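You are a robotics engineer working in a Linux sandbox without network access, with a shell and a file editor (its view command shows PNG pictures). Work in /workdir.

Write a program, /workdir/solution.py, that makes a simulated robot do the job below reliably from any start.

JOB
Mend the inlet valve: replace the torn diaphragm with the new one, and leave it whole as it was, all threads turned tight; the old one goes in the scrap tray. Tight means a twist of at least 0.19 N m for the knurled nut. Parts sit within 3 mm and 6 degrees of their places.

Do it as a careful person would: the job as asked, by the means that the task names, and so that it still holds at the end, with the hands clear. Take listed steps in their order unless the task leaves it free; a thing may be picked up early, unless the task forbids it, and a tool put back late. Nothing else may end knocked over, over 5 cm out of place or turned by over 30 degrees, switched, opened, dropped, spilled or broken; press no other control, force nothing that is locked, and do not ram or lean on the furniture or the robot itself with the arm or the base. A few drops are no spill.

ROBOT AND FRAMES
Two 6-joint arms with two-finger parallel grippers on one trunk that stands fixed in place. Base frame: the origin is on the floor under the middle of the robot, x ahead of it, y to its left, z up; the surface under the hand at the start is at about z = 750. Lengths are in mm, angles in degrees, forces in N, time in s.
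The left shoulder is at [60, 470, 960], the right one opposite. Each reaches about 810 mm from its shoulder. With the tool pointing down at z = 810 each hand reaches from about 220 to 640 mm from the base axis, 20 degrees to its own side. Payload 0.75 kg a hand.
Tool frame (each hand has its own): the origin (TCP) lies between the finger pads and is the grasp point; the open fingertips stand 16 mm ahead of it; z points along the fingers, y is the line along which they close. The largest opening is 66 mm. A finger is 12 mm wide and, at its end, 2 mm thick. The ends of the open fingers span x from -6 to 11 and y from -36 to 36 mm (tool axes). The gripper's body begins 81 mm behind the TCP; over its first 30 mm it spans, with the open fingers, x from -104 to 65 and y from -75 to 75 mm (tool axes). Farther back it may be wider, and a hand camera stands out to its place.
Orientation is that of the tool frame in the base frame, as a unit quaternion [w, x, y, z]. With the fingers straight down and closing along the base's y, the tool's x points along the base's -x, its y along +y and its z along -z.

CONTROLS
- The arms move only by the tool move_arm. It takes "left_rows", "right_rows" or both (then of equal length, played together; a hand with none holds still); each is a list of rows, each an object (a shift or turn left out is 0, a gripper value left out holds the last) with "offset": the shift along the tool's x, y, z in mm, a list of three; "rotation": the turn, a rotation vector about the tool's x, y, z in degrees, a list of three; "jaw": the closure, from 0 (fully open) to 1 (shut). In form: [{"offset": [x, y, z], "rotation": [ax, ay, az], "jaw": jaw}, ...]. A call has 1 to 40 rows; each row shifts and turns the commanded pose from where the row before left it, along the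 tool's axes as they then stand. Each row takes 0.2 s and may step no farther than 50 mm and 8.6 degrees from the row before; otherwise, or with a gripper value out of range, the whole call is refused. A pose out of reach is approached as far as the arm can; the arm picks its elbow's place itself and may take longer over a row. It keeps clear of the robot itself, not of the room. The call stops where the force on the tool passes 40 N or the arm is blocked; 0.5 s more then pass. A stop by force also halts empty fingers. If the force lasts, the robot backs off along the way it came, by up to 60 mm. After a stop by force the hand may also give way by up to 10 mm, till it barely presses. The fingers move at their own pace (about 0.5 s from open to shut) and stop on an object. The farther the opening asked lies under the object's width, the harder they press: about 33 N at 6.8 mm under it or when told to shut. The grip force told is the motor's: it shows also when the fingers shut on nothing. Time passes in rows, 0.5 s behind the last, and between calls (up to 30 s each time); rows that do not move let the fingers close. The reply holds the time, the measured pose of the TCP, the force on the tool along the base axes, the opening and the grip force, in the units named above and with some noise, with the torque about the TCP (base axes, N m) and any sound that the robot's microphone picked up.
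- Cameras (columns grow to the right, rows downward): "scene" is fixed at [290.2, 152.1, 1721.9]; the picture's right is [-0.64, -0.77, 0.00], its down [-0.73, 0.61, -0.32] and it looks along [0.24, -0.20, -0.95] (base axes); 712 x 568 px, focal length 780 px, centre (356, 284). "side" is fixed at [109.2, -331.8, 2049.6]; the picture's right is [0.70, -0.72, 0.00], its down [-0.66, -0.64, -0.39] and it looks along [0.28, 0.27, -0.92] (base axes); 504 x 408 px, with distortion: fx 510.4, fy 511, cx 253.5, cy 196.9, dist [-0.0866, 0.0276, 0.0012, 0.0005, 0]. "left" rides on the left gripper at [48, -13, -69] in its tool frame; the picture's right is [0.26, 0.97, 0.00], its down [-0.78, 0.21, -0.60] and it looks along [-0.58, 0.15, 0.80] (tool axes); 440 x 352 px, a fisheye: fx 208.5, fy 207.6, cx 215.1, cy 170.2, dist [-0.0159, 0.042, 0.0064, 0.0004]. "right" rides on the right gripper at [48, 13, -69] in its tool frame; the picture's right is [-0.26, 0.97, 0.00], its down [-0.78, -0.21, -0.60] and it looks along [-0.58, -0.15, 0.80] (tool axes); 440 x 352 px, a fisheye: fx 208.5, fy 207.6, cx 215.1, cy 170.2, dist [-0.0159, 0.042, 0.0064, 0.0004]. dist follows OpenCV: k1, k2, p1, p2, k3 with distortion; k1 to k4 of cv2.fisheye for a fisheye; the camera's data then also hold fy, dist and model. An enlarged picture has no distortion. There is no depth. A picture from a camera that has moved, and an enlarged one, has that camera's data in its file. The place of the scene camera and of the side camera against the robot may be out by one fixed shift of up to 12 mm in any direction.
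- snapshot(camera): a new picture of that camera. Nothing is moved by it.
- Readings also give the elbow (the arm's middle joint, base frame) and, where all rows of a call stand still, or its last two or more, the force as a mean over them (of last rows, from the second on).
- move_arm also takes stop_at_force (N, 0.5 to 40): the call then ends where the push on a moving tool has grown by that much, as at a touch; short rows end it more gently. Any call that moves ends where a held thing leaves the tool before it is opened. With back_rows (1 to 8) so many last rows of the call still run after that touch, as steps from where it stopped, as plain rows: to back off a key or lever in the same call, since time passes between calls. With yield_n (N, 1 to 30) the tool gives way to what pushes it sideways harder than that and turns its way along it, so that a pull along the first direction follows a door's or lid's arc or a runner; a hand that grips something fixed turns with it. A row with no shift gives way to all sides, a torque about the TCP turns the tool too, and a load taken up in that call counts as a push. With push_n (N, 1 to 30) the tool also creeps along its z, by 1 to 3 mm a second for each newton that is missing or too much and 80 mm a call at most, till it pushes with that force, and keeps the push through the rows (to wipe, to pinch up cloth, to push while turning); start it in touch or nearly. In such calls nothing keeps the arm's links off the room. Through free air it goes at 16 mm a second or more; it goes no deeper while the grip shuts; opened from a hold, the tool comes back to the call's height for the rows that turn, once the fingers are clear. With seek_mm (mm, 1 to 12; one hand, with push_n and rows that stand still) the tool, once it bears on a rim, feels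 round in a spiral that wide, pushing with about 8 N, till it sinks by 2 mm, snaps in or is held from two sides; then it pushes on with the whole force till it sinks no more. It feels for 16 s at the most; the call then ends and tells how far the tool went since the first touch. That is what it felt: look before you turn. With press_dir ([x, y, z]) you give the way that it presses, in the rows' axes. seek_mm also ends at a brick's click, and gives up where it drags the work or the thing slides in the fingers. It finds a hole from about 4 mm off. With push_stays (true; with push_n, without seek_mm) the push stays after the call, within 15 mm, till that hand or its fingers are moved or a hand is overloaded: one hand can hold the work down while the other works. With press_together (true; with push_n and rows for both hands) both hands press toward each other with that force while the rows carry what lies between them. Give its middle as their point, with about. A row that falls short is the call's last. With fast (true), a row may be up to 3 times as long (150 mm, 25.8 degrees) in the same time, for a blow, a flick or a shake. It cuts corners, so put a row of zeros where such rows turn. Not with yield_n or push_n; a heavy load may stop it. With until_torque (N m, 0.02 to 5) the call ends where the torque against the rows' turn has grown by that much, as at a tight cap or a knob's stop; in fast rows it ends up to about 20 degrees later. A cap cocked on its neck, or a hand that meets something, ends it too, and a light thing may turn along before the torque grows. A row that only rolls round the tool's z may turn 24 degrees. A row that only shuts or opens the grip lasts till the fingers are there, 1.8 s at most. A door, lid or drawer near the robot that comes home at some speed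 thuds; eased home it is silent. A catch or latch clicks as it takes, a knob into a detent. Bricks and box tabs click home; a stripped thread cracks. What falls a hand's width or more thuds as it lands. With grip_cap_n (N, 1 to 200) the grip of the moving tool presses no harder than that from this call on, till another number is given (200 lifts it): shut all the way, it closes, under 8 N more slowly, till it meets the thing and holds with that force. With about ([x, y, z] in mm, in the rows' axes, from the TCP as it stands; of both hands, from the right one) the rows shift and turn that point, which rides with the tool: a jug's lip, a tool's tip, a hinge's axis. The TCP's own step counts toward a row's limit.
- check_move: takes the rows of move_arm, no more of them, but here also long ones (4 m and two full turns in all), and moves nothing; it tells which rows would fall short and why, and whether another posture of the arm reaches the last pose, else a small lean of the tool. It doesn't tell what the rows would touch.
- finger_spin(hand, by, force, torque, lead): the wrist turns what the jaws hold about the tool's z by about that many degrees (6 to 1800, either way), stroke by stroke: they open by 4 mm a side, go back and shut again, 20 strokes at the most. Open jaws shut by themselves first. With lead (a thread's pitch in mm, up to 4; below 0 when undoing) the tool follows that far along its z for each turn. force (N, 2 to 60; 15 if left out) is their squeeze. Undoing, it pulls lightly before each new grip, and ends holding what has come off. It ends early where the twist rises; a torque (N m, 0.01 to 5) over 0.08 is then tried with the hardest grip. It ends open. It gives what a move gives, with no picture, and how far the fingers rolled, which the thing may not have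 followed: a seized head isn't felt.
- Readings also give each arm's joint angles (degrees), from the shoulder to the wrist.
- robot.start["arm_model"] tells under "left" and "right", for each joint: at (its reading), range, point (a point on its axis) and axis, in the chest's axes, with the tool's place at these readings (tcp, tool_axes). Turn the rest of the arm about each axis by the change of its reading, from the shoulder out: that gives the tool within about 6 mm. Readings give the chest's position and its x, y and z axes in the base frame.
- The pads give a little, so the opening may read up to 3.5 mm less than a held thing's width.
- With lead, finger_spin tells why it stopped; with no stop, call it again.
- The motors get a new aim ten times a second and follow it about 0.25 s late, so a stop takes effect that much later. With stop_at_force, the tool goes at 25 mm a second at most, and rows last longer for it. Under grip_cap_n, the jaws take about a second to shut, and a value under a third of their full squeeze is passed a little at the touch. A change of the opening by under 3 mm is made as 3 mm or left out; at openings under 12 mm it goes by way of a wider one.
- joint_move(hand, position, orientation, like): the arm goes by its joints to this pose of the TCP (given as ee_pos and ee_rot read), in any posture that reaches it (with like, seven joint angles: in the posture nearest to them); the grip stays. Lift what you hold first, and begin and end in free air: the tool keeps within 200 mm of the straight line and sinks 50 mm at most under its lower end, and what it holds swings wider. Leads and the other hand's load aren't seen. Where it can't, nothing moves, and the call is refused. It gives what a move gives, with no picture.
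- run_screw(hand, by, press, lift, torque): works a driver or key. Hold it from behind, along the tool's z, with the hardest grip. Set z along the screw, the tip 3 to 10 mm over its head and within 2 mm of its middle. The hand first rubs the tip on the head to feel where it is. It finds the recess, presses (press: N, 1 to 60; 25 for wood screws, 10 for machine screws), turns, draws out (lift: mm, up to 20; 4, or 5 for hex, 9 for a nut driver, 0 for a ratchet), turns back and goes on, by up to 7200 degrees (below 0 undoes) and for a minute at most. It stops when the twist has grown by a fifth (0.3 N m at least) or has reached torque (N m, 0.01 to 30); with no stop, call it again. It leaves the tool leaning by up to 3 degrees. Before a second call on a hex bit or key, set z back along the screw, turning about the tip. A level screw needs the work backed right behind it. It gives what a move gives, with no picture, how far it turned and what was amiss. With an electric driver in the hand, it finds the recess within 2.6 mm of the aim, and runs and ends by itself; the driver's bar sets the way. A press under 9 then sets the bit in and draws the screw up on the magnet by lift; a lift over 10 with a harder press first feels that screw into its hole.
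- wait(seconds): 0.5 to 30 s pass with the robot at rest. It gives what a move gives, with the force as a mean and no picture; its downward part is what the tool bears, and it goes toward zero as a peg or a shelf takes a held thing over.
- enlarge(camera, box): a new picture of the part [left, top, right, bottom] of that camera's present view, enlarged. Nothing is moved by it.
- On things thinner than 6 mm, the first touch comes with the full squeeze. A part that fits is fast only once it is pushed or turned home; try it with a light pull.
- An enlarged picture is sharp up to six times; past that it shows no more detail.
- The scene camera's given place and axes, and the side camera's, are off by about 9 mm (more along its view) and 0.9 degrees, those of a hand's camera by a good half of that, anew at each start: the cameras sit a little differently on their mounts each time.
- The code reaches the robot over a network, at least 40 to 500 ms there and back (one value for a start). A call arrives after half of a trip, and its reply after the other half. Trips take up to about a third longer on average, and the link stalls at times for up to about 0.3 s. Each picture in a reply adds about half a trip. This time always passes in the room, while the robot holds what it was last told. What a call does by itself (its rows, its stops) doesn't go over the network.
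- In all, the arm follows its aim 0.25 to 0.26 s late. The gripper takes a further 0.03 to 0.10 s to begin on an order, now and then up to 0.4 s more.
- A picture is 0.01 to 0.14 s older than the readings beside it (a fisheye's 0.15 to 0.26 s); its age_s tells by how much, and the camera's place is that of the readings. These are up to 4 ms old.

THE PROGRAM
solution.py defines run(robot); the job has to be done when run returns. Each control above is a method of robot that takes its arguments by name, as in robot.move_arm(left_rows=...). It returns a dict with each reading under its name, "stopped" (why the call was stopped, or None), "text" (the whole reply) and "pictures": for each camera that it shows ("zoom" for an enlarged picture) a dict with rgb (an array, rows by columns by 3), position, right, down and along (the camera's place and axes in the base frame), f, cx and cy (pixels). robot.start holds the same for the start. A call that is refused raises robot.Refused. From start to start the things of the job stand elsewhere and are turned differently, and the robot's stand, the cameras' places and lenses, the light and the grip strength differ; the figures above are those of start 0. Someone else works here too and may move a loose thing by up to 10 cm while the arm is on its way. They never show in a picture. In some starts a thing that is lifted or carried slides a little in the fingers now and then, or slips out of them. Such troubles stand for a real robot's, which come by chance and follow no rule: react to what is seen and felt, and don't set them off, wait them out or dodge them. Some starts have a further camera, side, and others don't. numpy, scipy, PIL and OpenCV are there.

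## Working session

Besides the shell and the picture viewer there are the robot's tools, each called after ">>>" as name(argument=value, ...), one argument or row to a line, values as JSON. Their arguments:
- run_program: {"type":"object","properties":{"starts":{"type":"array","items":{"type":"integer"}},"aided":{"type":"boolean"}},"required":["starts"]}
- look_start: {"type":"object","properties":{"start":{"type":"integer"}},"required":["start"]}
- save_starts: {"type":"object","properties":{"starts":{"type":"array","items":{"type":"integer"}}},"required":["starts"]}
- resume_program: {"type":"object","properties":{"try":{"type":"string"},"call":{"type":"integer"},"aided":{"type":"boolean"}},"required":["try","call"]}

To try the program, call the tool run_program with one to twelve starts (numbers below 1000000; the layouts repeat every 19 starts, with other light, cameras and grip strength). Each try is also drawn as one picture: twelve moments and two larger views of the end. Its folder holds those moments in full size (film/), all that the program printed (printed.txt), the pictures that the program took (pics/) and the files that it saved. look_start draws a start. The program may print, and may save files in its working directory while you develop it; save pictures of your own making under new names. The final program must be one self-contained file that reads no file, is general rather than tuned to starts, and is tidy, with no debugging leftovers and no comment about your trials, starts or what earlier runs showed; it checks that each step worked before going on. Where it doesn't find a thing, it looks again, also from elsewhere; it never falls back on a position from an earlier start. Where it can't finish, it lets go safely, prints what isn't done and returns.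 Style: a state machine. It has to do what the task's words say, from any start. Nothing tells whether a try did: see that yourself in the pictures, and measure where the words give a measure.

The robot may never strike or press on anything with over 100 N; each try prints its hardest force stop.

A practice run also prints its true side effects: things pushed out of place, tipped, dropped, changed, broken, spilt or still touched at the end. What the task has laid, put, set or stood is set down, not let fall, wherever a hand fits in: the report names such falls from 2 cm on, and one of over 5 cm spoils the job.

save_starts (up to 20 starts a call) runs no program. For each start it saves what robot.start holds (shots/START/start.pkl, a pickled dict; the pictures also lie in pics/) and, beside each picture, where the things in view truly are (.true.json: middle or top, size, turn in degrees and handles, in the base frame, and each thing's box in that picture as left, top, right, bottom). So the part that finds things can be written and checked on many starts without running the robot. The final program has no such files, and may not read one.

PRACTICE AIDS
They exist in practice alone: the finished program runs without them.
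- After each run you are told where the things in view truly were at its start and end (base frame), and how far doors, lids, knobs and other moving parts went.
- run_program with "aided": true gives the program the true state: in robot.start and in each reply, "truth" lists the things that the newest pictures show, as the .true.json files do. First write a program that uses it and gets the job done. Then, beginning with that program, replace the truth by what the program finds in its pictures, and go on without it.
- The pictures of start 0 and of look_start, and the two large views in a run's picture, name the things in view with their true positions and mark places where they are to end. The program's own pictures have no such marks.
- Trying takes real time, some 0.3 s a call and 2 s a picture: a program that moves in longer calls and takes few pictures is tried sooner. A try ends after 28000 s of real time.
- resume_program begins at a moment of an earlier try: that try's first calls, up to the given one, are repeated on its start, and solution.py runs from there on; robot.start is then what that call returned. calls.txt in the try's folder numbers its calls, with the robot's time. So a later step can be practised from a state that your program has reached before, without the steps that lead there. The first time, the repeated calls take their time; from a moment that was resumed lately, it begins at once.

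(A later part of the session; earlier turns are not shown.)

```bash
cd /workdir && cat src/a_head.py src/c_models.py src/g_arm.py
```

```text
"""Mend the inlet valve: strip it, swap the diaphragm, build it up again and tighten the nuts.

The arms are soft and their readings are off by millimetres and degrees, so every grasp and every
fit is steered by the hand's camera: small 3-D models of the parts are fitted to the edges in its
pictures. Lengths are in mm; angles are in radians unless a name or a call says degrees.
"""
import copy

import cv2
import numpy as np
from scipy.spatial.transform import Rotation

DEG = np.pi / 180


class Trouble(Exception):
    """A step did not work out. part is the thing, if any, that has to be looked for before the next try."""

    def __init__(self, message, part=None):
        super().__init__(message)
        self.part = part


# ---------------------------------------------------------------- poses (4 x 4 matrices)

def rigid(rot=None, pos=None):
    pose = np.eye(4)
    if rot is not None:
        pose[:3, :3] = rot
    if pos is not None:
        pose[:3, 3] = pos
    return pose


def shift(x=0.0, y=0.0, z=0.0):
    return rigid(pos=(x, y, z))


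def turn(x=0.0, y=0.0, z=0.0):
    return rigid(cv2.Rodrigues(np.array([x, y, z], float))[0])


def inv(pose):
    return rigid(pose[:3, :3].T, -pose[:3, :3].T @ pose[:3, 3])


def from_vector(vec):
    return shift(*vec[:3]) @ turn(*vec[3:])


def to_vector(pose):
    return np.r_[pose[:3, 3], Rotation.from_matrix(pose[:3, :3]).as_rotvec()]


def apply(pose, points):
    return np.asarray(points, float) @ pose[:3, :3].T + pose[:3, 3]


def unit(vec):
    return vec / np.maximum(np.linalg.norm(vec, axis=-1, keepdims=True), 1e-12)


def wrap(angle, period=2 * np.pi):
    return (angle + period / 2) % period - period / 2


def yaw_of(pose):
    return np.arctan2(pose[1, 0], pose[0, 0])


def lean_of(pose):
    return np.arccos(np.clip(pose[2, 2], -1, 1))


def upright(x, y, z, yaw=0.0):
    return shift(x, y, z) @ turn(z=yaw)


def levelled(pose):
    return upright(*pose[:3, 3], yaw_of(pose))


def apart(first, second):
    """The level distance between points."""
    return np.linalg.norm(np.asarray(first)[..., :2] - np.asarray(second)[..., :2], axis=-1)


def spread(*sigmas):
    """Covariance of a pose from three shifts (mm) and three turns (degrees)."""
    return np.diag(np.square(np.r_[sigmas[:3], np.radians(sigmas[3:])]))


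# ---------------------------------------------------------------- the things and the gripper
# A part's origin is the middle of its foot, the board's that of its top.
# The valve's x runs along its studs to the hose barb, and the coil's socket stands out on the side of -y.

STUD = 38.0
STUD_TOP = 114.0
ALONG_X = shift(z=25) @ turn(y=90 * DEG)

BODY = [
    block('green', 150.3, 96.1, 0, 13, 2.5, 3.3),
    block('white', 96.4, 56.5, 33, 40.8, 2.8),
    block('white', 96, 56, 13, 33, 2.8, fit=False),
    cylinder('white', 8, 48, 76, at=ALONG_X, fit=False),
    cylinder('brass', 13, -60, -48, at=ALONG_X, fit=False),
    cylinder('brass', 6, -72, -60, at=ALONG_X, fit=False),
] + [round_body('steel', [(3, 42), (3, STUD_TOP - 1.2), (2, STUD_TOP)], at=shift(x), sides=16, fit=False)
     for x in (-STUD, STUD)]
PLUNGER = [cylinder('steel', 6, 0, 26.5)]
SPRING = [cylinder('copper', 5.85, 0, 12)]
BONNET = [
    block('black', 96.1, 50.1, 0, 7, 4.2),
    cylinder('brass', 19, 14, 23, fit=False),
    cylinder('black', 10, 7, 62, fit=False),
]
COIL = [
    cylinder('red', 20.55, 0, 29.5),
    block('red', 22, 34.1, 0.4, 11.5, at=shift(y=-27.05)),
    block('white', 20, 13, 11.5, 30.65, 1.2, 0.3, at=shift(y=-35.1)),
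    disc('brass', 2, 30.65, at=shift(-4.5, -35.1), sides=16),
    disc('brass', 2, 30.65, at=shift(4.5, -35.1), sides=16),
]
YOKE = [block('steel', 99.9, 30, 0, 7.8, 5, 0.3), disc('black', 11.45, 7.8)]
NUT = [round_body('brass', [(11.9, 0), (12.38, 0.45), (12.38, 12.8), (11.9, 13.25)])]
TRAY_HALF = np.array([55.0, 42.5])
TRAY = [block('tray', 110, 85, 0, 22, 6)]
TRAY_FLOOR = [block('tray', 130, 105, 0, 4)]
BOARD_HALF = np.array([310.0, 115.0])
BOARD_THICKNESS = 9.0
BOARD = [block('wood', *2 * BOARD_HALF, -BOARD_THICKNESS, 0)]
TABLE_TOP = 750.0
TABLE = [block('table', 700, 1400, -20, 0, at=shift(x=550))]


def diaphragm_solids(stuff):
    return [cylinder(stuff, 19, 0.5, 4), cylinder(stuff, 9, 4, 21.6, creases=True), disc('black', 6.5, 21.6)]


def finger_solids(opening, fit=False):
    """Both fingers in the tool's frame. Each level: z, the far and the near x, and the faces' offsets."""
    levels = [(16.4, -2.05, 7.95, 0, 1.0, 1.5), (-43.6, -22.7, 18.1, 5.7, 21, 33)]
    return [Solid('finger', [[(far, side * (opening / 2 + inner), z), (near, side * (opening / 2 + inner), z),
                              (near, side * (opening / 2 + near_back), z), (far, side * (opening / 2 + far_back), z)]
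                             for z, far, near, inner, far_back, near_back in levels], fit=fit) for side in (-1, 1)]


# ---------------------------------------------------------------- one arm

FULL_OPENING = 66.0
DOWN = turn(y=np.pi)
# How far each joint's command leads it against friction, and how quickly its sag under weight is learnt.
FRICTION = np.radians([0.14, 0.8, 0.28, 0.22, 0.22, 0.2])
SAG_GAIN = np.array([0.1, 0.7, 0.6, 0.2, 0.2, 0.1])
STIRRED = np.radians([0.04, 0.06, 0.06, 0.1, 0.1, 0.15])
STIFFNESS = np.array([1250, 6000, 4200, 1300, 3000, 170]) / DEG   # N mm for a radian


class Arm(Eye):
    """Moves one arm in true poses: the motors' readings plus the offsets that the survey has found."""

    def __init__(self, robot, side):
        super().__init__(robot, side)
        start = robot.start
        self.sign = 1 if side == 'left' else -1
        self.chain = Chain(start['arm_model'][side], rigid(np.transpose(start['chest axes']), start['chest position']))
        self.offsets = np.zeros(6)
        self.read(start)
        self.told_mount = self.mount = inv(self.tool) @ camera_pose(self.lens)
        self.aim = self.angles.copy()
        self.aim_known = False
        self.sag, self.friction = np.radians([0, -0.6, -0.2, 0, 0, 0]), FRICTION.copy()

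    def read(self, reply):
        side = self.name
        w, x, y, z = reply[side + '_ee_rot']
        self.angles = np.radians(np.array(reply[side + '_joint angles'])[JOINTS])
        self.sharpen(rigid(Rotation.from_quat([x, y, z, w]).as_matrix(), reply[side + '_ee_pos']), 0.05 * DEG)
        self.opening = reply[side + '_opening']
        self.force = np.array(reply.get(side + '_mean force', reply[side + '_wrist_force']))
        self.moment = np.array(reply[side + '_moment'])
        return reply

    def sharpen(self, told, doubt):
        """Correct the joint angles, which are known within doubt, by a reading of the tool's pose."""
        pose, slopes, _ = self.chain.solve(self.angles)
        weights = 1 / np.array([0.1, 0.1, 0.1, 0.001, 0.001, 0.001])
        matrix = np.vstack([slopes * weights[:, None], np.eye(6) / doubt])
        wanted = np.r_[pose_gap(pose, told) * weights, np.zeros(6)]
        self.angles = self.angles + np.linalg.lstsq(matrix, wanted, rcond=None)[0]

    @property
    def tool(self):
        return self.chain.pose(self.angles + self.offsets)

    @property
    def camera(self):
        return self.tool @ self.mount

    def angles_for(self, pose):
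        """The readings at which the tool truly has this pose."""
        angles = self.chain.angles(pose)
        if angles is None:
            raise Trouble(f'a pose is out of the {self.name} arm\'s reach')
        angles -= self.offsets
        return np.r_[angles[:5], wrap(angles[5])]

    def reaches(self, pose, elbow=24.0, roll=165.0):
        """Whether the arm can take a pose with its elbow bent and its wrist rolled within these degrees."""
        angles = self.chain.angles(pose)
        return angles is not None and elbow < angles[2] / DEG < 165 and abs(wrap(angles[5] - self.offsets[5])) < roll * DEG

    def eased(self, pose):
        """The pose, with the fingers leant outward as far as it takes to keep the elbow bent."""
        axis = unit(np.cross(pose[:3, 3] - self.chain.shoulder, [0, 0, 1]))
        for lean in np.arange(0, 45, 3) * DEG:
            leant = rigid(turn(*axis * lean)[:3, :3] @ pose[:3, :3], pose[:3, 3])
            if self.reaches(leant, 30, 181):
                return leant
        return pose

    def rolled(self, pose, roll):
        """The pose, turned about the tool's axis till the last joint reads roll."""
        return self.chain.pose(np.r_[self.angles_for(pose)[:5], roll] + self.offsets)

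    def play(self, aims, jaw=None, free=True, **options):
        """Command a list of joint angles, one row each. Gives the reason for a stop, or None."""
        if np.any(np.array(aims) < self.chain.range[:, 0]) or np.any(np.array(aims) > self.chain.range[:, 1]):
            raise Trouble(f'a pose is beyond the {self.name} arm\'s joints')
        before, trend = self.angles, aims[-1] - ([self.aim] + list(aims))[max(len(aims) - 4, 0)]
        for first in range(0, len(aims), 40):
            batch = [self.aim] + list(aims[first:first + 40])
            poses = [self.chain.pose(aim) for aim in batch]
            steps = [to_vector(inv(a) @ b) for a, b in zip(poses, poses[1:])]
            steps = [np.r_[np.zeros(5), self.chain.roll_way * (b[5] - a[5])] if np.array_equal(a[:5], b[:5]) else step
                     for a, b, step in zip(batch, batch[1:], steps)]
            rows = [{'offset': step[:3].tolist(), 'rotation': np.degrees(step[3:]).tolist()} for step in steps]
            if jaw is not None:
                rows[0]['jaw'] = float(np.clip(1 - jaw / FULL_OPENING, 0, 1))
            reply = self.read(self.robot.move_arm(**{self.name + '_rows': rows}, **options))
            self.aim = batch[-1].copy()
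            if reply['stopped']:
                self.lose_aim()
                return reply['stopped']
        if free and self.aim_known:
            self.learn(self.angles - before, trend)
        return None

    def learn(self, went, trend):
        """A joint that has just moved in free air shows the lead it needs; one that stuck shows a bound."""
        way = np.sign(went)
        moved = (np.abs(went) > STIRRED) & (went * trend > 0)
        load = self.aim - self.angles - self.sag
        error = np.where(moved, load - way * self.friction, load - np.clip(load, -self.friction, self.friction))
        self.sag = self.sag + SAG_GAIN * error
        self.friction = np.clip(self.friction + 0.12 * error * np.where(moved, way, np.sign(load)), 0.5 * FRICTION, 1.8 * FRICTION)

    def lose_aim(self):
        """After a stop the command lies near the tool, but it is not told where."""
        self.aim, self.aim_known = self.angles.copy(), False

    def fix_aim(self):
        """Rows add up small errors. In free air, make the command known again by giving it outright."""
        pose = self.chain.pose(self.aim)
        x, y, z, w = Rotation.from_matrix(pose[:3, :3]).as_quat()
        try:
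            self.read(self.robot.joint_move(hand=self.name, position=pose[:3, 3].tolist(), orientation=[w, x, y, z],
                                            like=np.insert(np.degrees(self.aim), 2, 0.0).tolist()))
            self.aim_known = True
        except self.robot.Refused:
            pass

    def open_to(self, opening, **options):
        return self.play([self.aim], jaw=opening, free=False, **options)

    def roll_to(self, angle, pace=23.5, **options):
        """Turn the last joint alone."""
        count = max(1, int(np.ceil(abs(angle - self.aim[5]) / (pace * DEG))))
        return self.play([np.r_[self.aim[:5], a] for a in np.linspace(self.aim[5], angle, count + 1)[1:]], free=False, **options)

    def line(self, end, pace=20.0, swing=6.0):
        """Joint angles along the straight way from the present command to the command end."""
        start, goal = self.chain.pose(self.aim), self.chain.pose(end)
        gap = pose_gap(start, goal)
        count = int(max(1, np.ceil(np.linalg.norm(gap[:3]) / pace), np.ceil(np.linalg.norm(gap[3:]) / (swing * DEG))))
        aims = []
        for part in np.arange(1, count) / count:
            near = self.aim + part * (end - self.aim)
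            pose = rigid(turn(*gap[3:] * part)[:3, :3] @ start[:3, :3], start[:3, 3] + gap[:3] * part)
            found = self.chain.angles(pose, near)
            aims.append(near if found is None else found)
        return aims + [end]

    def swing_to(self, end, jaw=None, pace=35.0):
        """Go by the joints to the command end, easing in and out and not dipping on the way."""
        start = self.aim
        poses = [self.chain.pose(start + part * (end - start)) for part in np.linspace(0, 1, 9)]
        gaps = np.array([pose_gap(a, b) for a, b in zip(poses, poses[1:])])
        need = max(np.linalg.norm(gaps[:, :3], axis=1).max() / pace, np.linalg.norm(gaps[:, 3:], axis=1).max() / (7.5 * DEG))
        speeds = np.r_[0.35, 0.7, np.ones(max(int(np.ceil(8 * need - 2.1)), 0)), 0.7, 0.35]
        aims = []
        for part in np.cumsum(speeds) / speeds.sum():
            aim = start + part * (end - start)
            pose = self.chain.pose(aim)
            dip = poses[0][2, 3] + part * (poses[-1][2, 3] - poses[0][2, 3]) - pose[2, 3]
            raised = self.chain.angles(shift(z=dip) @ pose, aim) if dip > 1 else None
            aims.append(aim if raised is None else raised)
        return self.play(aims, jaw)

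    def lead(self, goal):
        """The command that brings each joint to goal against its friction and its sag."""
        way = goal - self.angles
        held = np.clip(self.aim - goal - self.sag, -0.5 * self.friction, 0.5 * self.friction)
        return goal + self.sag + np.where(np.abs(way) > STIRRED, np.sign(way) * self.friction, held)

    def step_to(self, pose, pace=20.0, jaw=None, **options):
        """Go straight to a true pose."""
        return self.play(self.line(self.lead(self.angles_for(pose)), pace), jaw, **options)

    def travel(self, pose, jaw=None):
        """Go through free air to a true pose."""
        goal = self.angles_for(pose)
        self.fix_aim()
        stop = self.swing_to(self.lead(goal), jaw)
        if stop:
            raise Trouble(f'the {self.name} arm was stopped on its way: {stop}')

    def rise(self, height, pace=12.0):
        """Go straight up to a height."""
        pose = self.tool
        if height > pose[2, 3] + 1:
            self.step_to(self.eased(shift(z=height - pose[2, 3]) @ pose), pace)

    def relax(self):
        """Stay, without pressing on anything."""
        self.play(self.line(self.angles + self.sag, 8.0, 3.0), free=False)

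    def settle(self, pose, across=0.7, height=1.5, tries=8):
        """The joints stick and slip, so step towards a pose again and again. Gives the gap that is left."""
        for _ in range(tries):
            gap = pose_gap(self.tool, pose)
            if np.hypot(*gap[:2]) < across and abs(gap[2]) < height and np.linalg.norm(gap[3:]) < 1.5 * DEG:
                break
            if self.step_to(pose, 8.0):
                break
        return pose_gap(self.tool, pose)[:3]

    def swung(self, angles, height):
        """The joint angles with the shoulder alone turned till the tool is at a height."""
        angles = angles.copy()
        for _ in range(2):
            pose, slopes, _ = self.chain.solve(angles + self.offsets)
            angles[1] += (height - pose[2, 3]) / slopes[2, 1]
        return angles

    def poise(self, pose, gap, across, tries=9):
        """Hover over a pose where a dip of the shoulder alone will lead to it."""
        hover = self.swung(self.angles_for(pose), pose[2, 3] + gap)
        for number in range(tries):
            miss = pose_gap(self.chain.pose(self.swung(self.angles, pose[2, 3]) + self.offsets), pose)
            level = abs(self.tool[2, 3] - pose[2, 3] - gap) < 0.5 * gap
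            if level and np.hypot(*miss[:2]) < across * (1 + 0.1 * number) and np.linalg.norm(miss[3:]) < 1.5 * DEG:
                break
            if self.play(self.line(self.lead(hover), 8.0)):
                break

    def dip(self, height):
        """Go down a few millimetres by the shoulder alone, which keeps the other joints from slipping."""
        start, end = self.angles + self.sag, self.swung(self.angles, height) + self.sag
        lead = np.sign(end - start) * self.friction
        self.play([start] + list(np.linspace(start + 0.6 * lead, end + lead, 5)), free=False)
        if self.tool[2, 3] > height + 1.5 and self.aim_known:
            self.play(list(np.linspace(self.aim, self.aim + self.swung(self.angles, height) - self.angles, 4)[1:]), free=False)

    def sink(self, pose, stride=9.0, lag=5.0):
        """Go down to a pose in strides, but no farther than where something bears the tool. Gives the height left."""
        above = self.tool[2, 3] - pose[2, 3]
        for height in np.linspace(above, 0, max(int(np.ceil(above / stride)), 1) + 1)[1:]:
            stop = self.step_to(shift(z=height) @ pose, 4.0, free=False)
            if stop or self.tool[2, 3] - pose[2, 3] - height > lag:
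                break
        return self.tool[2, 3] - pose[2, 3]

    def shove(self, force, lever, twist):
        """Push with a force (N) that acts at lever from the TCP, and turn by twist about the upright."""
        slopes = self.chain.solve(self.angles + self.offsets)[1]
        way = np.linalg.solve(slopes, np.r_[unit(force[:2]), np.zeros(4)])
        bend = slopes.T @ np.r_[force, 0, 0, np.cross(lever, force)[2]] / STIFFNESS
        end = self.angles + self.sag + np.clip(way / (0.05 * DEG), -1, 1) * self.friction + bend
        end += np.linalg.solve(slopes, np.r_[np.zeros(5), twist])
        return self.play(self.line(end, 6.0, 2.0), free=False)

    def note_pose(self, picture):
        self.sharpen(camera_pose(picture) @ inv(self.told_mount), 0.15 * DEG)

    def own_parts(self):
        return [(finger_solids(max(self.opening, 0.0)), inv(self.mount))]
```

```bash
cd /workdir && cat src/h_survey.py src/i_bench.py src/j_ground.py; cat exp/dev.py
```

```text
# ---------------------------------------------------------------- calibration

def adjoint(pose):
    """Carries a small motion from the frame of pose to the frame that pose is given in."""
    rot, (x, y, z) = pose[:3, :3], pose[:3, 3]
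    return np.block([[rot, np.array([[0, -z, y], [z, 0, -x], [-y, x, 0]]) @ rot], [np.zeros((3, 3)), rot]])


class Survey:
    """A Kalman filter over the valve's pose and each arm's joint offsets and camera mount."""

    OFFSETS = np.radians([0.6, 0.6, 0.6, 3.0, 3.0, 3.0])
    WANDER = np.radians([0.02, 0.03, 0.03, 0.04, 0.04, 0.04])

    def __init__(self, arms):
        self.arms = arms
        self.valve = None
        self.cover = np.zeros((6 + 12 * len(arms),) * 2)
        for arm in arms:
            joints, mount = self.slots(arm)
            self.cover[joints, joints] = np.diag(self.OFFSETS ** 2)
            self.cover[mount, mount] = spread(3, 3, 4, 0.5, 0.5, 0.5)

    def slots(self, arm):
        first = 6 + 12 * self.arms.index(arm)
        return slice(first, first + 6), slice(first + 6, first + 12)

    def place_valve(self, pose, doubt):
        self.valve = pose
        self.cover[:6], self.cover[:, :6] = 0, 0
        self.cover[:6, :6] = doubt

    def slopes(self, arm, pose):
        """How a thing at pose seems to move in the camera, in its own axes, with the arm's unknowns."""
        tool, jacobian, _ = arm.chain.solve(arm.angles + arm.offsets)
        joints, mount = self.slots(arm)
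        slopes = np.zeros((6, len(self.cover)))
        slopes[:, joints] = -adjoint(inv(pose) @ shift(*tool[:3, 3])) @ jacobian
        slopes[:, mount] = -adjoint(inv(pose) @ tool @ arm.mount)
        return slopes

    def valve_slopes(self, arm):
        slopes = self.slopes(arm, self.valve)
        slopes[:, :6] = np.eye(6)
        return slopes

    def doubt(self, slopes):
        return slopes @ self.cover @ slopes.T

    def wander(self, arm):
        joints = self.slots(arm)[0]
        self.cover[joints, joints] += np.diag(self.WANDER ** 2)

    def jolt(self, reach=1.5, twist=1.0):
        """The valve stands loose and may have slid on the board."""
        self.cover[:6, :6] += spread(reach, reach, 0, 0, 0, twist)

    def update(self, slopes, miss, noise):
        gain = self.cover @ slopes.T @ np.linalg.inv(self.doubt(slopes) + noise)
        step = gain @ miss
        keep = np.eye(len(step)) - gain @ slopes
        self.cover = keep @ self.cover @ keep.T + gain @ noise @ gain.T
        if self.valve is not None:
            self.valve = self.valve @ from_vector(step[:6])
        for arm in self.arms:
            joints, mount = self.slots(arm)
            arm.offsets = arm.offsets + step[joints]
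            arm.mount = arm.mount @ from_vector(step[mount])

    def slide_valve(self, pose, reach, twist):
        """The valve has been slid over the board to about this pose."""
        slid = inv(self.valve) @ pose
        self.valve = self.valve @ upright(*slid[:2, 3], 0, yaw_of(slid))
        self.jolt(reach, twist)

    def saw_valve(self, arm, fit):
        noise = np.linalg.inv(fit.info + 1e-6 * np.eye(6)) + spread(0.1, 0.1, 0.1, 0.04, 0.04, 0.04)
        miss = to_vector(inv(self.valve) @ arm.camera @ fit.pose)
        doubt = self.doubt(self.valve_slopes(arm)) + noise + spread(0.5, 0.5, 0.5, 0.3, 0.3, 0.3)
        if np.any(np.square(miss / 4)[[0, 1, 5]] > np.diag(doubt)[[0, 1, 5]]):
            self.slide_valve(arm.camera @ fit.pose, np.hypot(*miss[:2]) + 2, abs(miss[5]) / DEG + 1)
            miss = to_vector(inv(self.valve) @ arm.camera @ fit.pose)
        curve = np.linalg.norm(miss[3:]) * np.linalg.norm(miss[:3])
        self.update(self.valve_slopes(arm), miss, noise + spread(curve, curve, curve, *[curve / 4] * 3))

    def mount_slopes(self, arm):
        slopes = np.zeros((6, len(self.cover)))
        slopes[:, self.slots(arm)[1]] = -adjoint(arm.mount)
        return slopes

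    def saw_fingers(self, arm, fit):
        noise = np.linalg.inv(fit.info + 1e-6 * np.eye(6)) + spread(0.15, 0.15, 0.15, 0.3, 0.3, 0.3)
        self.update(self.mount_slopes(arm), to_vector(arm.mount @ fit.pose), noise)


# ---------------------------------------------------------------- what lies where

class Part:
    """A loose thing. It rides on its host (the survey's valve, an arm's camera, another part or None) at local."""

    def __init__(self, name, solids, seat=None, entry=0.0, grasp=0.0, opening=0, width=0.0, yaws=None, squeeze=200):
        self.name, self.solids = name, solids
        self.seat = seat                            # its pose on what it belongs on
        self.entry = entry                          # how high over its seat it meets its guides
        self.grasp = grasp                          # the TCP's height over its foot
        self.opening, self.width = opening, width   # the jaws' opening before and in the grip
        self.yaws = yaws                            # the hand's turns on it in degrees; None for a round part
        self.squeeze = squeeze                      # the cap on the grip's force
        self.host, self.local = None, None
        self.seated = True                          # only then does it count as a piece of its host's model
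        self.radius = radius_of(solids)


class Bench:
    """The valve, its parts and the things round it, and the looks that keep their poses up to date."""

    def __init__(self, survey):
        self.survey = survey
        self.board = None
        self.tray = Part('scrap tray', TRAY, yaws=(0, 180))
        self.nuts = [Part('knurled nut', NUT, shift(x, 0, 102.3), 11.7, 20.2, 38, 23.8) for x in (-STUD, STUD)]
        self.yoke = Part('yoke', YOKE, shift(z=94.5), 19.5, 17.8, 46, 28.8, (0, 180))
        self.coil = Part('coil', COIL, shift(z=65), 39, 31, 54, 40, (45, 135))
        self.bonnet = Part('bonnet', BONNET, shift(z=42), 72, 53, 36, 19, (0, 180))
        self.spring = Part('spring', SPRING, shift(z=26.5), 7, 18, 26, 10.9)
        self.plunger = Part('plunger', PLUNGER, shift(z=13.6), 8, 27, 26, 10.4)
        self.old, self.new = (Part(name, diaphragm_solids(stuff), shift(z=30.4), 10.4, 28, 30, 16, squeeze=16)
                              for name, stuff in (('torn diaphragm', 'brown'), ('new diaphragm', 'blue')))
        self.upper = self.nuts + [self.yoke, self.coil, self.bonnet]
        for part, host in [(part, survey) for part in self.upper + [self.old]] + [(self.plunger, self.old), (self.spring, self.plunger)]:
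            part.host, part.local = host, part.seat
        self.parts = self.upper + [self.spring, self.plunger, self.old, self.new, self.tray]

    @property
    def level(self):
        """The height of the board's top."""
        return self.survey.valve[2, 3]

    def frame(self, host):
        if host is None:
            return np.eye(4)
        if isinstance(host, Part):
            return self.pose(host)
        return host.camera if isinstance(host, Arm) else host.valve

    def pose(self, part):
        return self.frame(part.host) @ part.local

    def hand_over(self, part, host, pose=None):
        part.host, part.local = host, inv(self.frame(host)) @ (self.pose(part) if pose is None else pose)

    def held_by(self, arm):
        return next((part for part in self.parts if part.host is arm), None)

    def bearer(self, host):
        """What bears a pile of parts in the end: the survey's valve, an arm or None."""
        return self.bearer(host.host) if isinstance(host, Part) else host

    def lying(self):
        """The known things that lie about on the board and the table."""
        return [part for part in self.parts if part.host is None and part.local is not None]

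    def body(self):
        """The bare valve. While the bonnet is off, its recess shows the colour of the diaphragm in it."""
        inside = [part for part in (self.old, self.new) if part.host is self.survey and self.bonnet.host is not self.survey]
        return BODY + [disc(part.solids[0].stuff, 19.55, 40.8) for part in inside]

    def model(self, thing):
        """The solids of a part or of the valve with what rides on it, and the list of all that they stand for."""
        if thing is self.survey:
            solids, riders = self.body(), [part for part in self.upper if part.host is thing]
        else:
            solids, riders = thing.solids, [part for part in self.parts if part.host is thing and thing is not self.tray]
        members = [thing]
        for rider in (part for part in riders if part.seated):
            more, within = self.model(rider)
            solids, members = solids + [solid.moved(rider.local) for solid in more], members + within
        return solids, members

    def scenery(self, eye, without):
        """All but some things, as a camera is to see them."""
        valve = self.survey.valve
        things = [(TABLE, shift(z=TABLE_TOP if valve is None else self.level - BOARD_THICKNESS))]
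        if self.board is not None:
            things.append((BOARD, self.board))
        if valve is not None:
            things += [(TRAY_FLOOR if part is self.tray else part.solids, self.pose(part))
                       for part in self.parts if part.local is not None and part not in without]
            things += [] if self.survey in without else [(self.body(), valve)]
        return eye.own_parts() + [(solids, inv(eye.camera) @ pose) for solids, pose in things]

    def fit(self, eye, thing, pose, doubt, new_view=True):
        """Fit a thing's model, from a pose with the covariance doubt, to an enlarged view."""
        solids, members = self.model(thing)
        in_camera = inv(eye.camera) @ pose
        if new_view:
            sway = 2.5 * np.sqrt(doubt[0, 0]) * eye.lens['f'] / np.linalg.norm(in_camera[:3, 3])
            eye.zoom(apply(pose, corners_of(solids)), 8 + min(sway, 30))
        others = self.scenery(eye, members)
        if thing is self.survey and self.board is None:
            others.append((BOARD, in_camera))
        guess = in_camera if self.bearer(thing) is eye else inv(eye.camera) @ pose
        fit = fit_model(eye.view, solids, guess, doubt, others)
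        for _ in range(2):
            if fit.share > 0.85 or doubt[0, 0] < 16:
                break
            fit = max(fit, fit_model(eye.view, solids, fit.pose, doubt / 4, others), key=lambda f: f.share)
        return fit

    def see_valve(self, arm):
        """Fit the valve to a new picture. Tells whether it was found."""
        survey = self.survey
        survey.wander(arm)
        doubt = 1.5 * survey.doubt(survey.valve_slopes(arm)) + spread(0.7, 0.7, 0.7, 0.3, 0.3, 0.3)
        fit = self.fit(arm, survey, survey.valve, doubt)
        if fit.share < 0.7:
            fit = max(fit, self.fit(arm, survey, survey.valve, doubt + spread(6, 6, 0, 0, 0, 5), False), key=lambda f: f.share)
        if fit.share > 0.6 and fit.count > 40:
            survey.saw_valve(arm, fit)
            return True
        return False

    def see_part(self, eye, part, doubt, least=0.42, new_view=True):
        """Fit a part to a picture; doubt is the covariance of its present pose. Tells whether it was found."""
        fit = self.fit(eye, part, self.pose(part), doubt, new_view)
        if fit.share > least and fit.count > 25:
            self.hand_over(part, part.host, eye.camera @ fit.pose)
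            return True
        return False

    def see_fingers(self, arm):
        """Tie the camera's mount to the fingers that it sees."""
        arm.zoom(apply(arm.tool, [[x, y * (arm.opening / 2 + 8), z] for x in (-15, 20) for y in (-1, 1) for z in (22, -15)]))
        doubt = 1.5 * self.survey.doubt(self.survey.mount_slopes(arm)) + spread(0.5, 0.5, 0.5, 0.2, 0.2, 0.2)
        fit = fit_model(arm.view, finger_solids(arm.opening, fit=True), inv(arm.mount), doubt, self.scenery(arm, [])[1:])
        if fit.share > 0.6:
            self.survey.saw_fingers(arm, fit)

    def search(self, eye, thing, around, reach, swing):
        """Search a camera's whole picture for a thing, within reach (mm) and swing (degrees) of the pose around."""
        solids, members = self.model(thing)
        taken = [part for part in self.lying() if part not in members and thing is not self.survey]
        best = Fit(np.eye(4))
        for number, (_, pose) in enumerate(eye.snapshot().likely_poses(solids, around, reach, swing)):
            if any(apart(pose[:3, 3], part.local[:3, 3]) < 0.6 * min(part.radius, 40) for part in taken):
                continue
            lean = 2.5 if thing in (self.survey, self.tray) else 6
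            fit = self.fit(eye, thing, pose, spread(6, 6, 4, lean, lean, 7 if swing else 0.1))
            best = fit if fit.share > best.share and fit.count > 25 else best
            if best.share > 0.8 and (swing < 180 or number > 0):
                break
        return best if best.share > (0.6 if thing is self.survey else 0.5) else None

    def find(self, eye, part, around, reach, swing):
        """Search for a part that lies on the board or the table. Tells whether it was found."""
        height = self.level - BOARD_THICKNESS / 2
        fit = self.search(eye, part, upright(*around[:2, 3], height, yaw_of(around)), reach, swing if part.yaws else 0)
        if fit:
            self.hand_over(part, None, eye.camera @ fit.pose)
        return fit is not None


# ---------------------------------------------------------------- the free places

CELL = 4.0
XS, YS = np.arange(120, 800, CELL), np.arange(-560, 560, CELL)
PLACES = np.dstack(np.meshgrid(XS, YS, indexing='ij'))
NUT_REACH = 566.0   # how far from a shoulder the fingers still point straight down on a nut with ease
FINGER_ROOM = 36.0


def outside(pose, half, points):
    """How far level points lie outside a rectangle; below zero inside it."""
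    local = (np.asarray(points)[..., :2] - pose[:2, 3]) @ levelled(pose)[:2, :2]
    gaps = np.abs(local) - half
    return np.linalg.norm(np.maximum(gaps, 0), axis=-1) + np.minimum(gaps.max(-1), 0)


def studs_of(valve):
    return apply(valve, [[x, 0, STUD_TOP] for x in (-STUD, STUD)])


def farther_stud(valve, arm):
    return apart(studs_of(valve), arm.chain.shoulder).max()


def find_board(snapshots, valve):
    """The board's pose, from the patch round the valve that is yellower than the table."""
    wood = np.zeros(PLACES.shape[:2], bool)
    near = apart(PLACES, valve[:3, 3]) < 350
    for snapshot in snapshots:
        seen = snapshot.layer(snapshot.features(1.0), XS, YS, valve[2, 3])
        bright = seen[..., 0] > np.percentile(seen[near, 0], 85) - 1.8
        yellow = np.uint8(np.clip(100 + 25 * seen[..., 2], 0, 255))
        split = cv2.threshold(yellow[bright & near], 0, 255, cv2.THRESH_OTSU)[0]
        wood |= bright & (yellow > split)
    wood = cv2.morphologyEx(np.uint8(wood), cv2.MORPH_OPEN, np.ones((7, 7)))
    labels = cv2.connectedComponents(cv2.morphologyEx(wood, cv2.MORPH_CLOSE, np.ones((7, 7))))[1]
    counts = np.bincount(labels[near], minlength=2)[1:]
    patch = PLACES[labels == 1 + np.argmax(counts)]
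    if len(patch) * CELL ** 2 < 2 * np.prod(BOARD_HALF):
        raise Trouble('the board is not in sight')
    middle, (length, width), angle = cv2.minAreaRect(np.float32(patch))
    pose = upright(*middle, valve[2, 3], (angle + 90 * (length < width)) * DEG)

    def misfit(trial):
        gaps = outside(trial, BOARD_HALF, PLACES[rim])
        return np.sum(np.where(wood[rim] > 0, 1, -1) * np.tanh(gaps / CELL))

    rim = np.abs(outside(pose, BOARD_HALF, PLACES)) < 40
    for size in (8, 8, 8, 4, 4, 2, 2, 1):
        steps = [upright(size * x, size * y, 0, size * yaw / 300) for x, y, yaw in np.mgrid[-1:2, -1:2, -1:2].reshape(3, -1).T]
        pose = min((pose @ step for step in steps), key=misfit)
    return pose


class Ground:
    """Where the table and the board were seen bare, and how much level room there is round each place."""

    def __init__(self, bench, snapshots):
        self.bench = bench
        gaps = outside(bench.board, BOARD_HALF, PLACES)
        self.floor = bench.level - BOARD_THICKNESS * (gaps > 0)
        self.room = np.zeros(gaps.shape)
        for surface, height in ((gaps < 0, bench.level), (gaps > 0, bench.level - BOARD_THICKNESS)):
            bare = np.zeros(gaps.shape, bool)
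            for snapshot in snapshots:
                seen = snapshot.layer(snapshot.features(1.0), XS, YS, height)
                plain = surface & (seen[..., 3] < 0.3 * EDGE_WEIGHT) & (seen[..., 0] > np.percentile(seen[gaps < 0, 0], 85) - 1.8)
                if np.sum(plain & (gaps < 80)) > 200:
                    usual = np.median(seen[plain & (gaps < 80)], axis=0)
                    bare |= plain & np.all(np.abs(seen - usual)[..., :3] < [1.1, 0.8, 0.8], axis=2)
            self.room = np.maximum(self.room, CELL * cv2.distanceTransform(np.pad(np.uint8(bare), 1), cv2.DIST_L2, 5)[1:-1, 1:-1])
        self.spots = {}

    def reserve(self, part, arms, valves):
        """Choose a place for a part that the arms reach, clear of the valve at each of some poses."""
        bench = self.bench
        own = max(part.radius, FINGER_ROOM)
        others = [(other.radius, other.local[:3, 3]) for other in bench.lying() if other is not part]
        others += [(other.radius, spot[:3, 3]) for other, spot in self.spots.items() if other is not part]
        lack = 4 * np.maximum(part.radius + 10 - self.room, 0)
        cost = 0.5 * np.maximum(part.radius + 30 - self.room, 0) + 0.1 * apart(PLACES, valves[0][:3, 3])
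        for radius, place in others:
            lack += np.maximum(own + max(radius, FINGER_ROOM) + 8 - apart(PLACES, place), 0)
        for arm in arms:
            reach = apart(PLACES, arm.chain.shoulder)
            lack += np.maximum(reach - 560, 0) + np.maximum(250 - reach, 0)
            cost += 0.3 * np.maximum(np.abs(reach - 410) - 70, 0)
        for stud in np.vstack([studs_of(valve) for valve in valves]):
            lack += np.maximum(part.radius + 80 - apart(PLACES, stud), 0)
            cost += np.maximum(145 - apart(PLACES, stud), 0)
        best = np.unravel_index(np.argmin(cost + 10 * lack), cost.shape)
        if lack[best] > 25:
            raise Trouble(f'there is no free place for the {part.name}')
        self.spots[part] = shift(*PLACES[best], self.floor[best])
        return self.spots[part]

    def slide_for(self, arm):
        """The pose nearest to the valve's own at which an arm reaches both nuts and nothing is in the way."""
        bench, valve = self.bench, self.bench.survey.valve
        rim = apply(valve, [[x, y, 0] for x in np.linspace(-76, 76, 9) for y in np.linspace(-48, 48, 7)])[:, :2]
        slides = np.mgrid[-130:131:5, -130:131:5].reshape(2, -1).T
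        reach = apart(studs_of(valve)[:, :2] + slides[:, None], arm.chain.shoulder).max(1)
        cost = np.linalg.norm(slides, axis=1) + 3 * np.maximum(reach - NUT_REACH, 0) + 20 * np.maximum(reach - NUT_REACH - 10, 0)
        outward = unit((valve[:3, 3] - arm.chain.shoulder)[:2])
        cost += 2 * np.maximum(np.abs(slides @ [-outward[1], outward[0]]) - 0.15 * np.abs(slides @ outward) - 3, 0)
        cost += 3 * np.maximum(outside(bench.board, BOARD_HALF, rim + slides[:, None]).max(1) - 8, 0)
        for part in bench.lying():
            half = TRAY_HALF if part is bench.tray else np.full(2, 0.85 * part.radius)
            gaps = np.min([outside(part.local, half, rim + share * slides[:, None]) for share in (0.4, 0.7, 1)], axis=(0, 2))
            wanted = min(10, outside(part.local, half, rim).min())
            cost += np.minimum(10 * np.maximum(wanted - gaps, 0), 60 if part is bench.new else np.inf)
        if farther_stud(valve, arm) < NUT_REACH + 6:
            return valve
        return shift(*slides[np.argmin(cost)]) @ valve

import pickle, sys, time, traceback
np.set_printoptions(precision=2,suppress=True,linewidth=200)
U=np.array([1,1,1,DEG,DEG,DEG])
TRACE=[]; SHOTS=[]; LOG=[]; LAST={}; CUR={}
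class Link:
    def __init__(s,robot,n=0): s.r=robot; s.n=n; s.start=robot.start; s.Refused=robot.Refused; s.last=robot.start; s.t=robot.start.get('t',0)
    def __getstate__(s): return {'n':s.n}
    def __setstate__(s,d): s.n=d['n']
    def __getattr__(s,k):
        if k.startswith('__') or k=='r': raise AttributeError(k)
        def f(**kw):
            s.n+=1; s.last=getattr(s.r,k)(**kw); s.t=s.last.get('t',s.t)
            if s.last.get('stopped'): tr('  STOP',s.last['stopped'][:100])
            for ln in s.last.get('text','').splitlines():
                if any(w in ln for w in('thud','click','crack','sound','hear')): tr('  SOUND',ln[:80])
            return s.last
        return f
def reg():
    import types
    m=types.ModuleType(__name__); m.__dict__.update(globals()); sys.modules[__name__]=m
def tr(*a): TRACE.append('%4d '%CUR['link'].n+' '.join(str(x) for x in a))
def _wrap(cls,name,after=None,before=None):
    f=getattr(cls,name)
    def g(self,*a,**k):
        if before: before(self,*a,**k)
        r=f(self,*a,**k)
        if after: after(self,r,*a,**k)
        return r
    setattr(cls,name,g)
_fit=fit_model
def fit_model(view,solids,guess,prior,others=()):
    f=_fit(view,solids,guess,prior,others); LAST.update(solids=solids,prior=prior,others=others,fit=f,guess=guess); return f
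_view=View.__init__
def _vi(self,picture): _view(self,picture); self.pic={**picture,'rgb':None}; self.jpg=cv2.imencode('.jpg',picture['rgb'],[1,95])[1]
View.__init__=_vi
def _keep(eye,nm,f,guess,prior):
    tr('  see#%d'%len(SHOTS),eye.name[0],nm,'%.2f n%d'%(f.share,f.count),(to_vector(inv(guess)@f.pose)/U).round(1))
    SHOTS.append(dict(LAST,tag=nm,pic=eye.view.pic,jpg=eye.view.jpg,call=eye.robot.n,truth=eye.robot.last.get('truth'),cam=eye.camera,mount=getattr(eye,'mount',None),fit=f,guess=guess,prior=prior))
_wrap(Bench,'fit',lambda s,f,eye,thing,pose,doubt,*a,**k:_keep(eye,getattr(thing,'name','valve')+('@hand' if s.bearer(thing) is eye else ''),f,inv(eye.camera)@pose,doubt))
_wrap(Bench,'see_fingers',lambda s,r,arm:_keep(arm,'fingers',LAST['fit'],LAST['guess'],LAST['prior']))
_wrap(Arm,'settle',lambda s,r,*a,**k:tr('  settle',r.round(1)))
_wrap(Arm,'poise',lambda s,r,pose,*a,**k:tr('  poise',pose_gap(s.chain.pose(s.swung(s.angles,pose[2,3])+s.offsets),pose)[:2].round(1),'up %.1f'%(s.tool[2,3]-pose[2,3]),'elbow %.0f'%(s.angles[2]/DEG)))
_wrap(Arm,'dip',lambda s,r,h:tr('  dip lag %.1f'%(s.tool[2,3]-h),'F %.1f'%s.force[2]))
_wrap(Arm,'sink',lambda s,r,pose,*a,**k:tr('  sink left %.1f'%r,pose_gap(pose,s.tool)[:2].round(1),'F %.1f'%s.force[2]))
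_wrap(Arm,'open_to',lambda s,r,o,**k:tr('  jaw',o,s.opening))
_wrap(Arm,'roll_to',lambda s,r,*a,**k:tr('  roll %.0f lag %.1f Mz %.2f op %.1f'%(s.angles[5]/DEG,(s.aim[5]-s.angles[5])/DEG,s.moment[2],s.opening)) if s.opening<30 else 0)
_wrap(Arm,'shove',lambda s,r,f,*a:tr('  shove',f.round(),s.tool[:3,3].round(1),s.force.round(),'yaw %.1f'%(yaw_of(s.tool)/DEG)))
_wrap(Hand,'nut_height',lambda s,r,nut:tr('  height',None if r is None else round(r,1),'count %.1f'%(inv(nut.seat)@nut.local)[2,3]))
_wrap(Hand,'sits',lambda s,r,p:tr('  sits',r,(to_vector(inv(p.seat)@p.local)/U).round(1)))
_wrap(Hand,'spring_at_tips',lambda s,r:tr('  spring_at_tips',r))
_wrap(Hand,'calibrate',lambda s,r:tr('CAL',s.arm.name,(s.arm.offsets/DEG).round(1),s.arm.mount[:3,3].round(1),'sag',(s.arm.sag/DEG).round(1)))
_wrap(Ground,'reserve',lambda s,r,p,*a:tr('  spot',p.name,r[:3,3].round()))
_wrap(Hand,'drag',lambda s,r,t:tr('  dragged',(to_vector(inv(t)@s.survey.valve)/U).round(1)),lambda s,t:tr('DRAG',s.survey.valve[:3,3].round(),t[:3,3].round()))
_wrap(Hand,'lift',lambda s,r,p:tr('  lift',r))
_wrap(Hand,'twist',lambda s,r,*a:tr('  felt %.2f'%r))
for _n in('pick','set_down','insert','unscrew','run_down','twist','find'):
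    _wrap(Hand,_n,None,lambda s,p,*a,_n=_n,**k:tr(_n.upper(),s.arm.name,p.name,'t %.0f'%s.arm.robot.t))
_wrap(Job,'recover',None,lambda s,p:tr('RECOVER',p and p.name))
_play=Arm.play
def _logged(self,aims,jaw=None,*a,**o):
    q0,a0=self.angles,self.aim; r=_play(self,aims,jaw,*a,**o); LOG.append((self.name,q0,a0,self.angles,self.aim,self.force,self.moment,len(aims),self.aim_known,self.robot.n)); return r
Arm.play=_logged
_print=print
def print(*a):
    _print(*a,'@%d'%CUR['link'].n if CUR else '')
    if CUR: tr('PRINT',*a)
def save(job,name):
    reg(); keep=job.refused; job.refused=None; eyes=job.cameras+[h.arm for h in job.hands]; views=[e.view for e in eyes]; snaps=job.snapshots
    for e in eyes: e.view=None
    if job.state not in('plan','bring_near'): job.snapshots=[]
    pickle.dump(job,open(name+'.pkl','wb')); job.refused=keep; job.snapshots=snaps
    for e,v in zip(eyes,views): e.view=v
def dump():
    open('trace.txt','w').write('\n'.join(TRACE)+'\n'); reg(); pickle.dump(SHOTS,open('shots.pkl','wb')); pickle.dump(LOG,open('log.pkl','wb'))
def begin(robot):
    CUR['link']=Link(robot); return Job(CUR['link'])
def load(robot,path):
    reg(); job=pickle.load(open(path,'rb')); link=CUR['link']=job.worker.arm.robot; link.__init__(robot,link.n); job.refused=robot.Refused
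    fresh=Bench(job.survey)
    for p,q in zip(job.bench.parts,fresh.parts): p.__dict__.update({k:v for k,v in q.__dict__.items() if k not in('host','local')})
    return job
def drive(job,until='done'):
    try:
        while job.state not in('done',until):
            tr('=== STATE',job.state,'t %.0f'%CUR['link'].t); save(job,'s%04d_%s'%(CUR['link'].n,job.state)); job.step(); dump()
        save(job,'s%04d_%s'%(CUR['link'].n,job.state))
        if job.state=='done': job.leave(); _print('twists',[round(float(v),2) for v in job.twists.values()])
    except Exception as e:
        tb=traceback.extract_tb(e.__traceback__); print('CRASH',repr(e)[:200],' < '.join('%s:%d'%(f.name,f.lineno) for f in tb[::-1]))
    dump()
```

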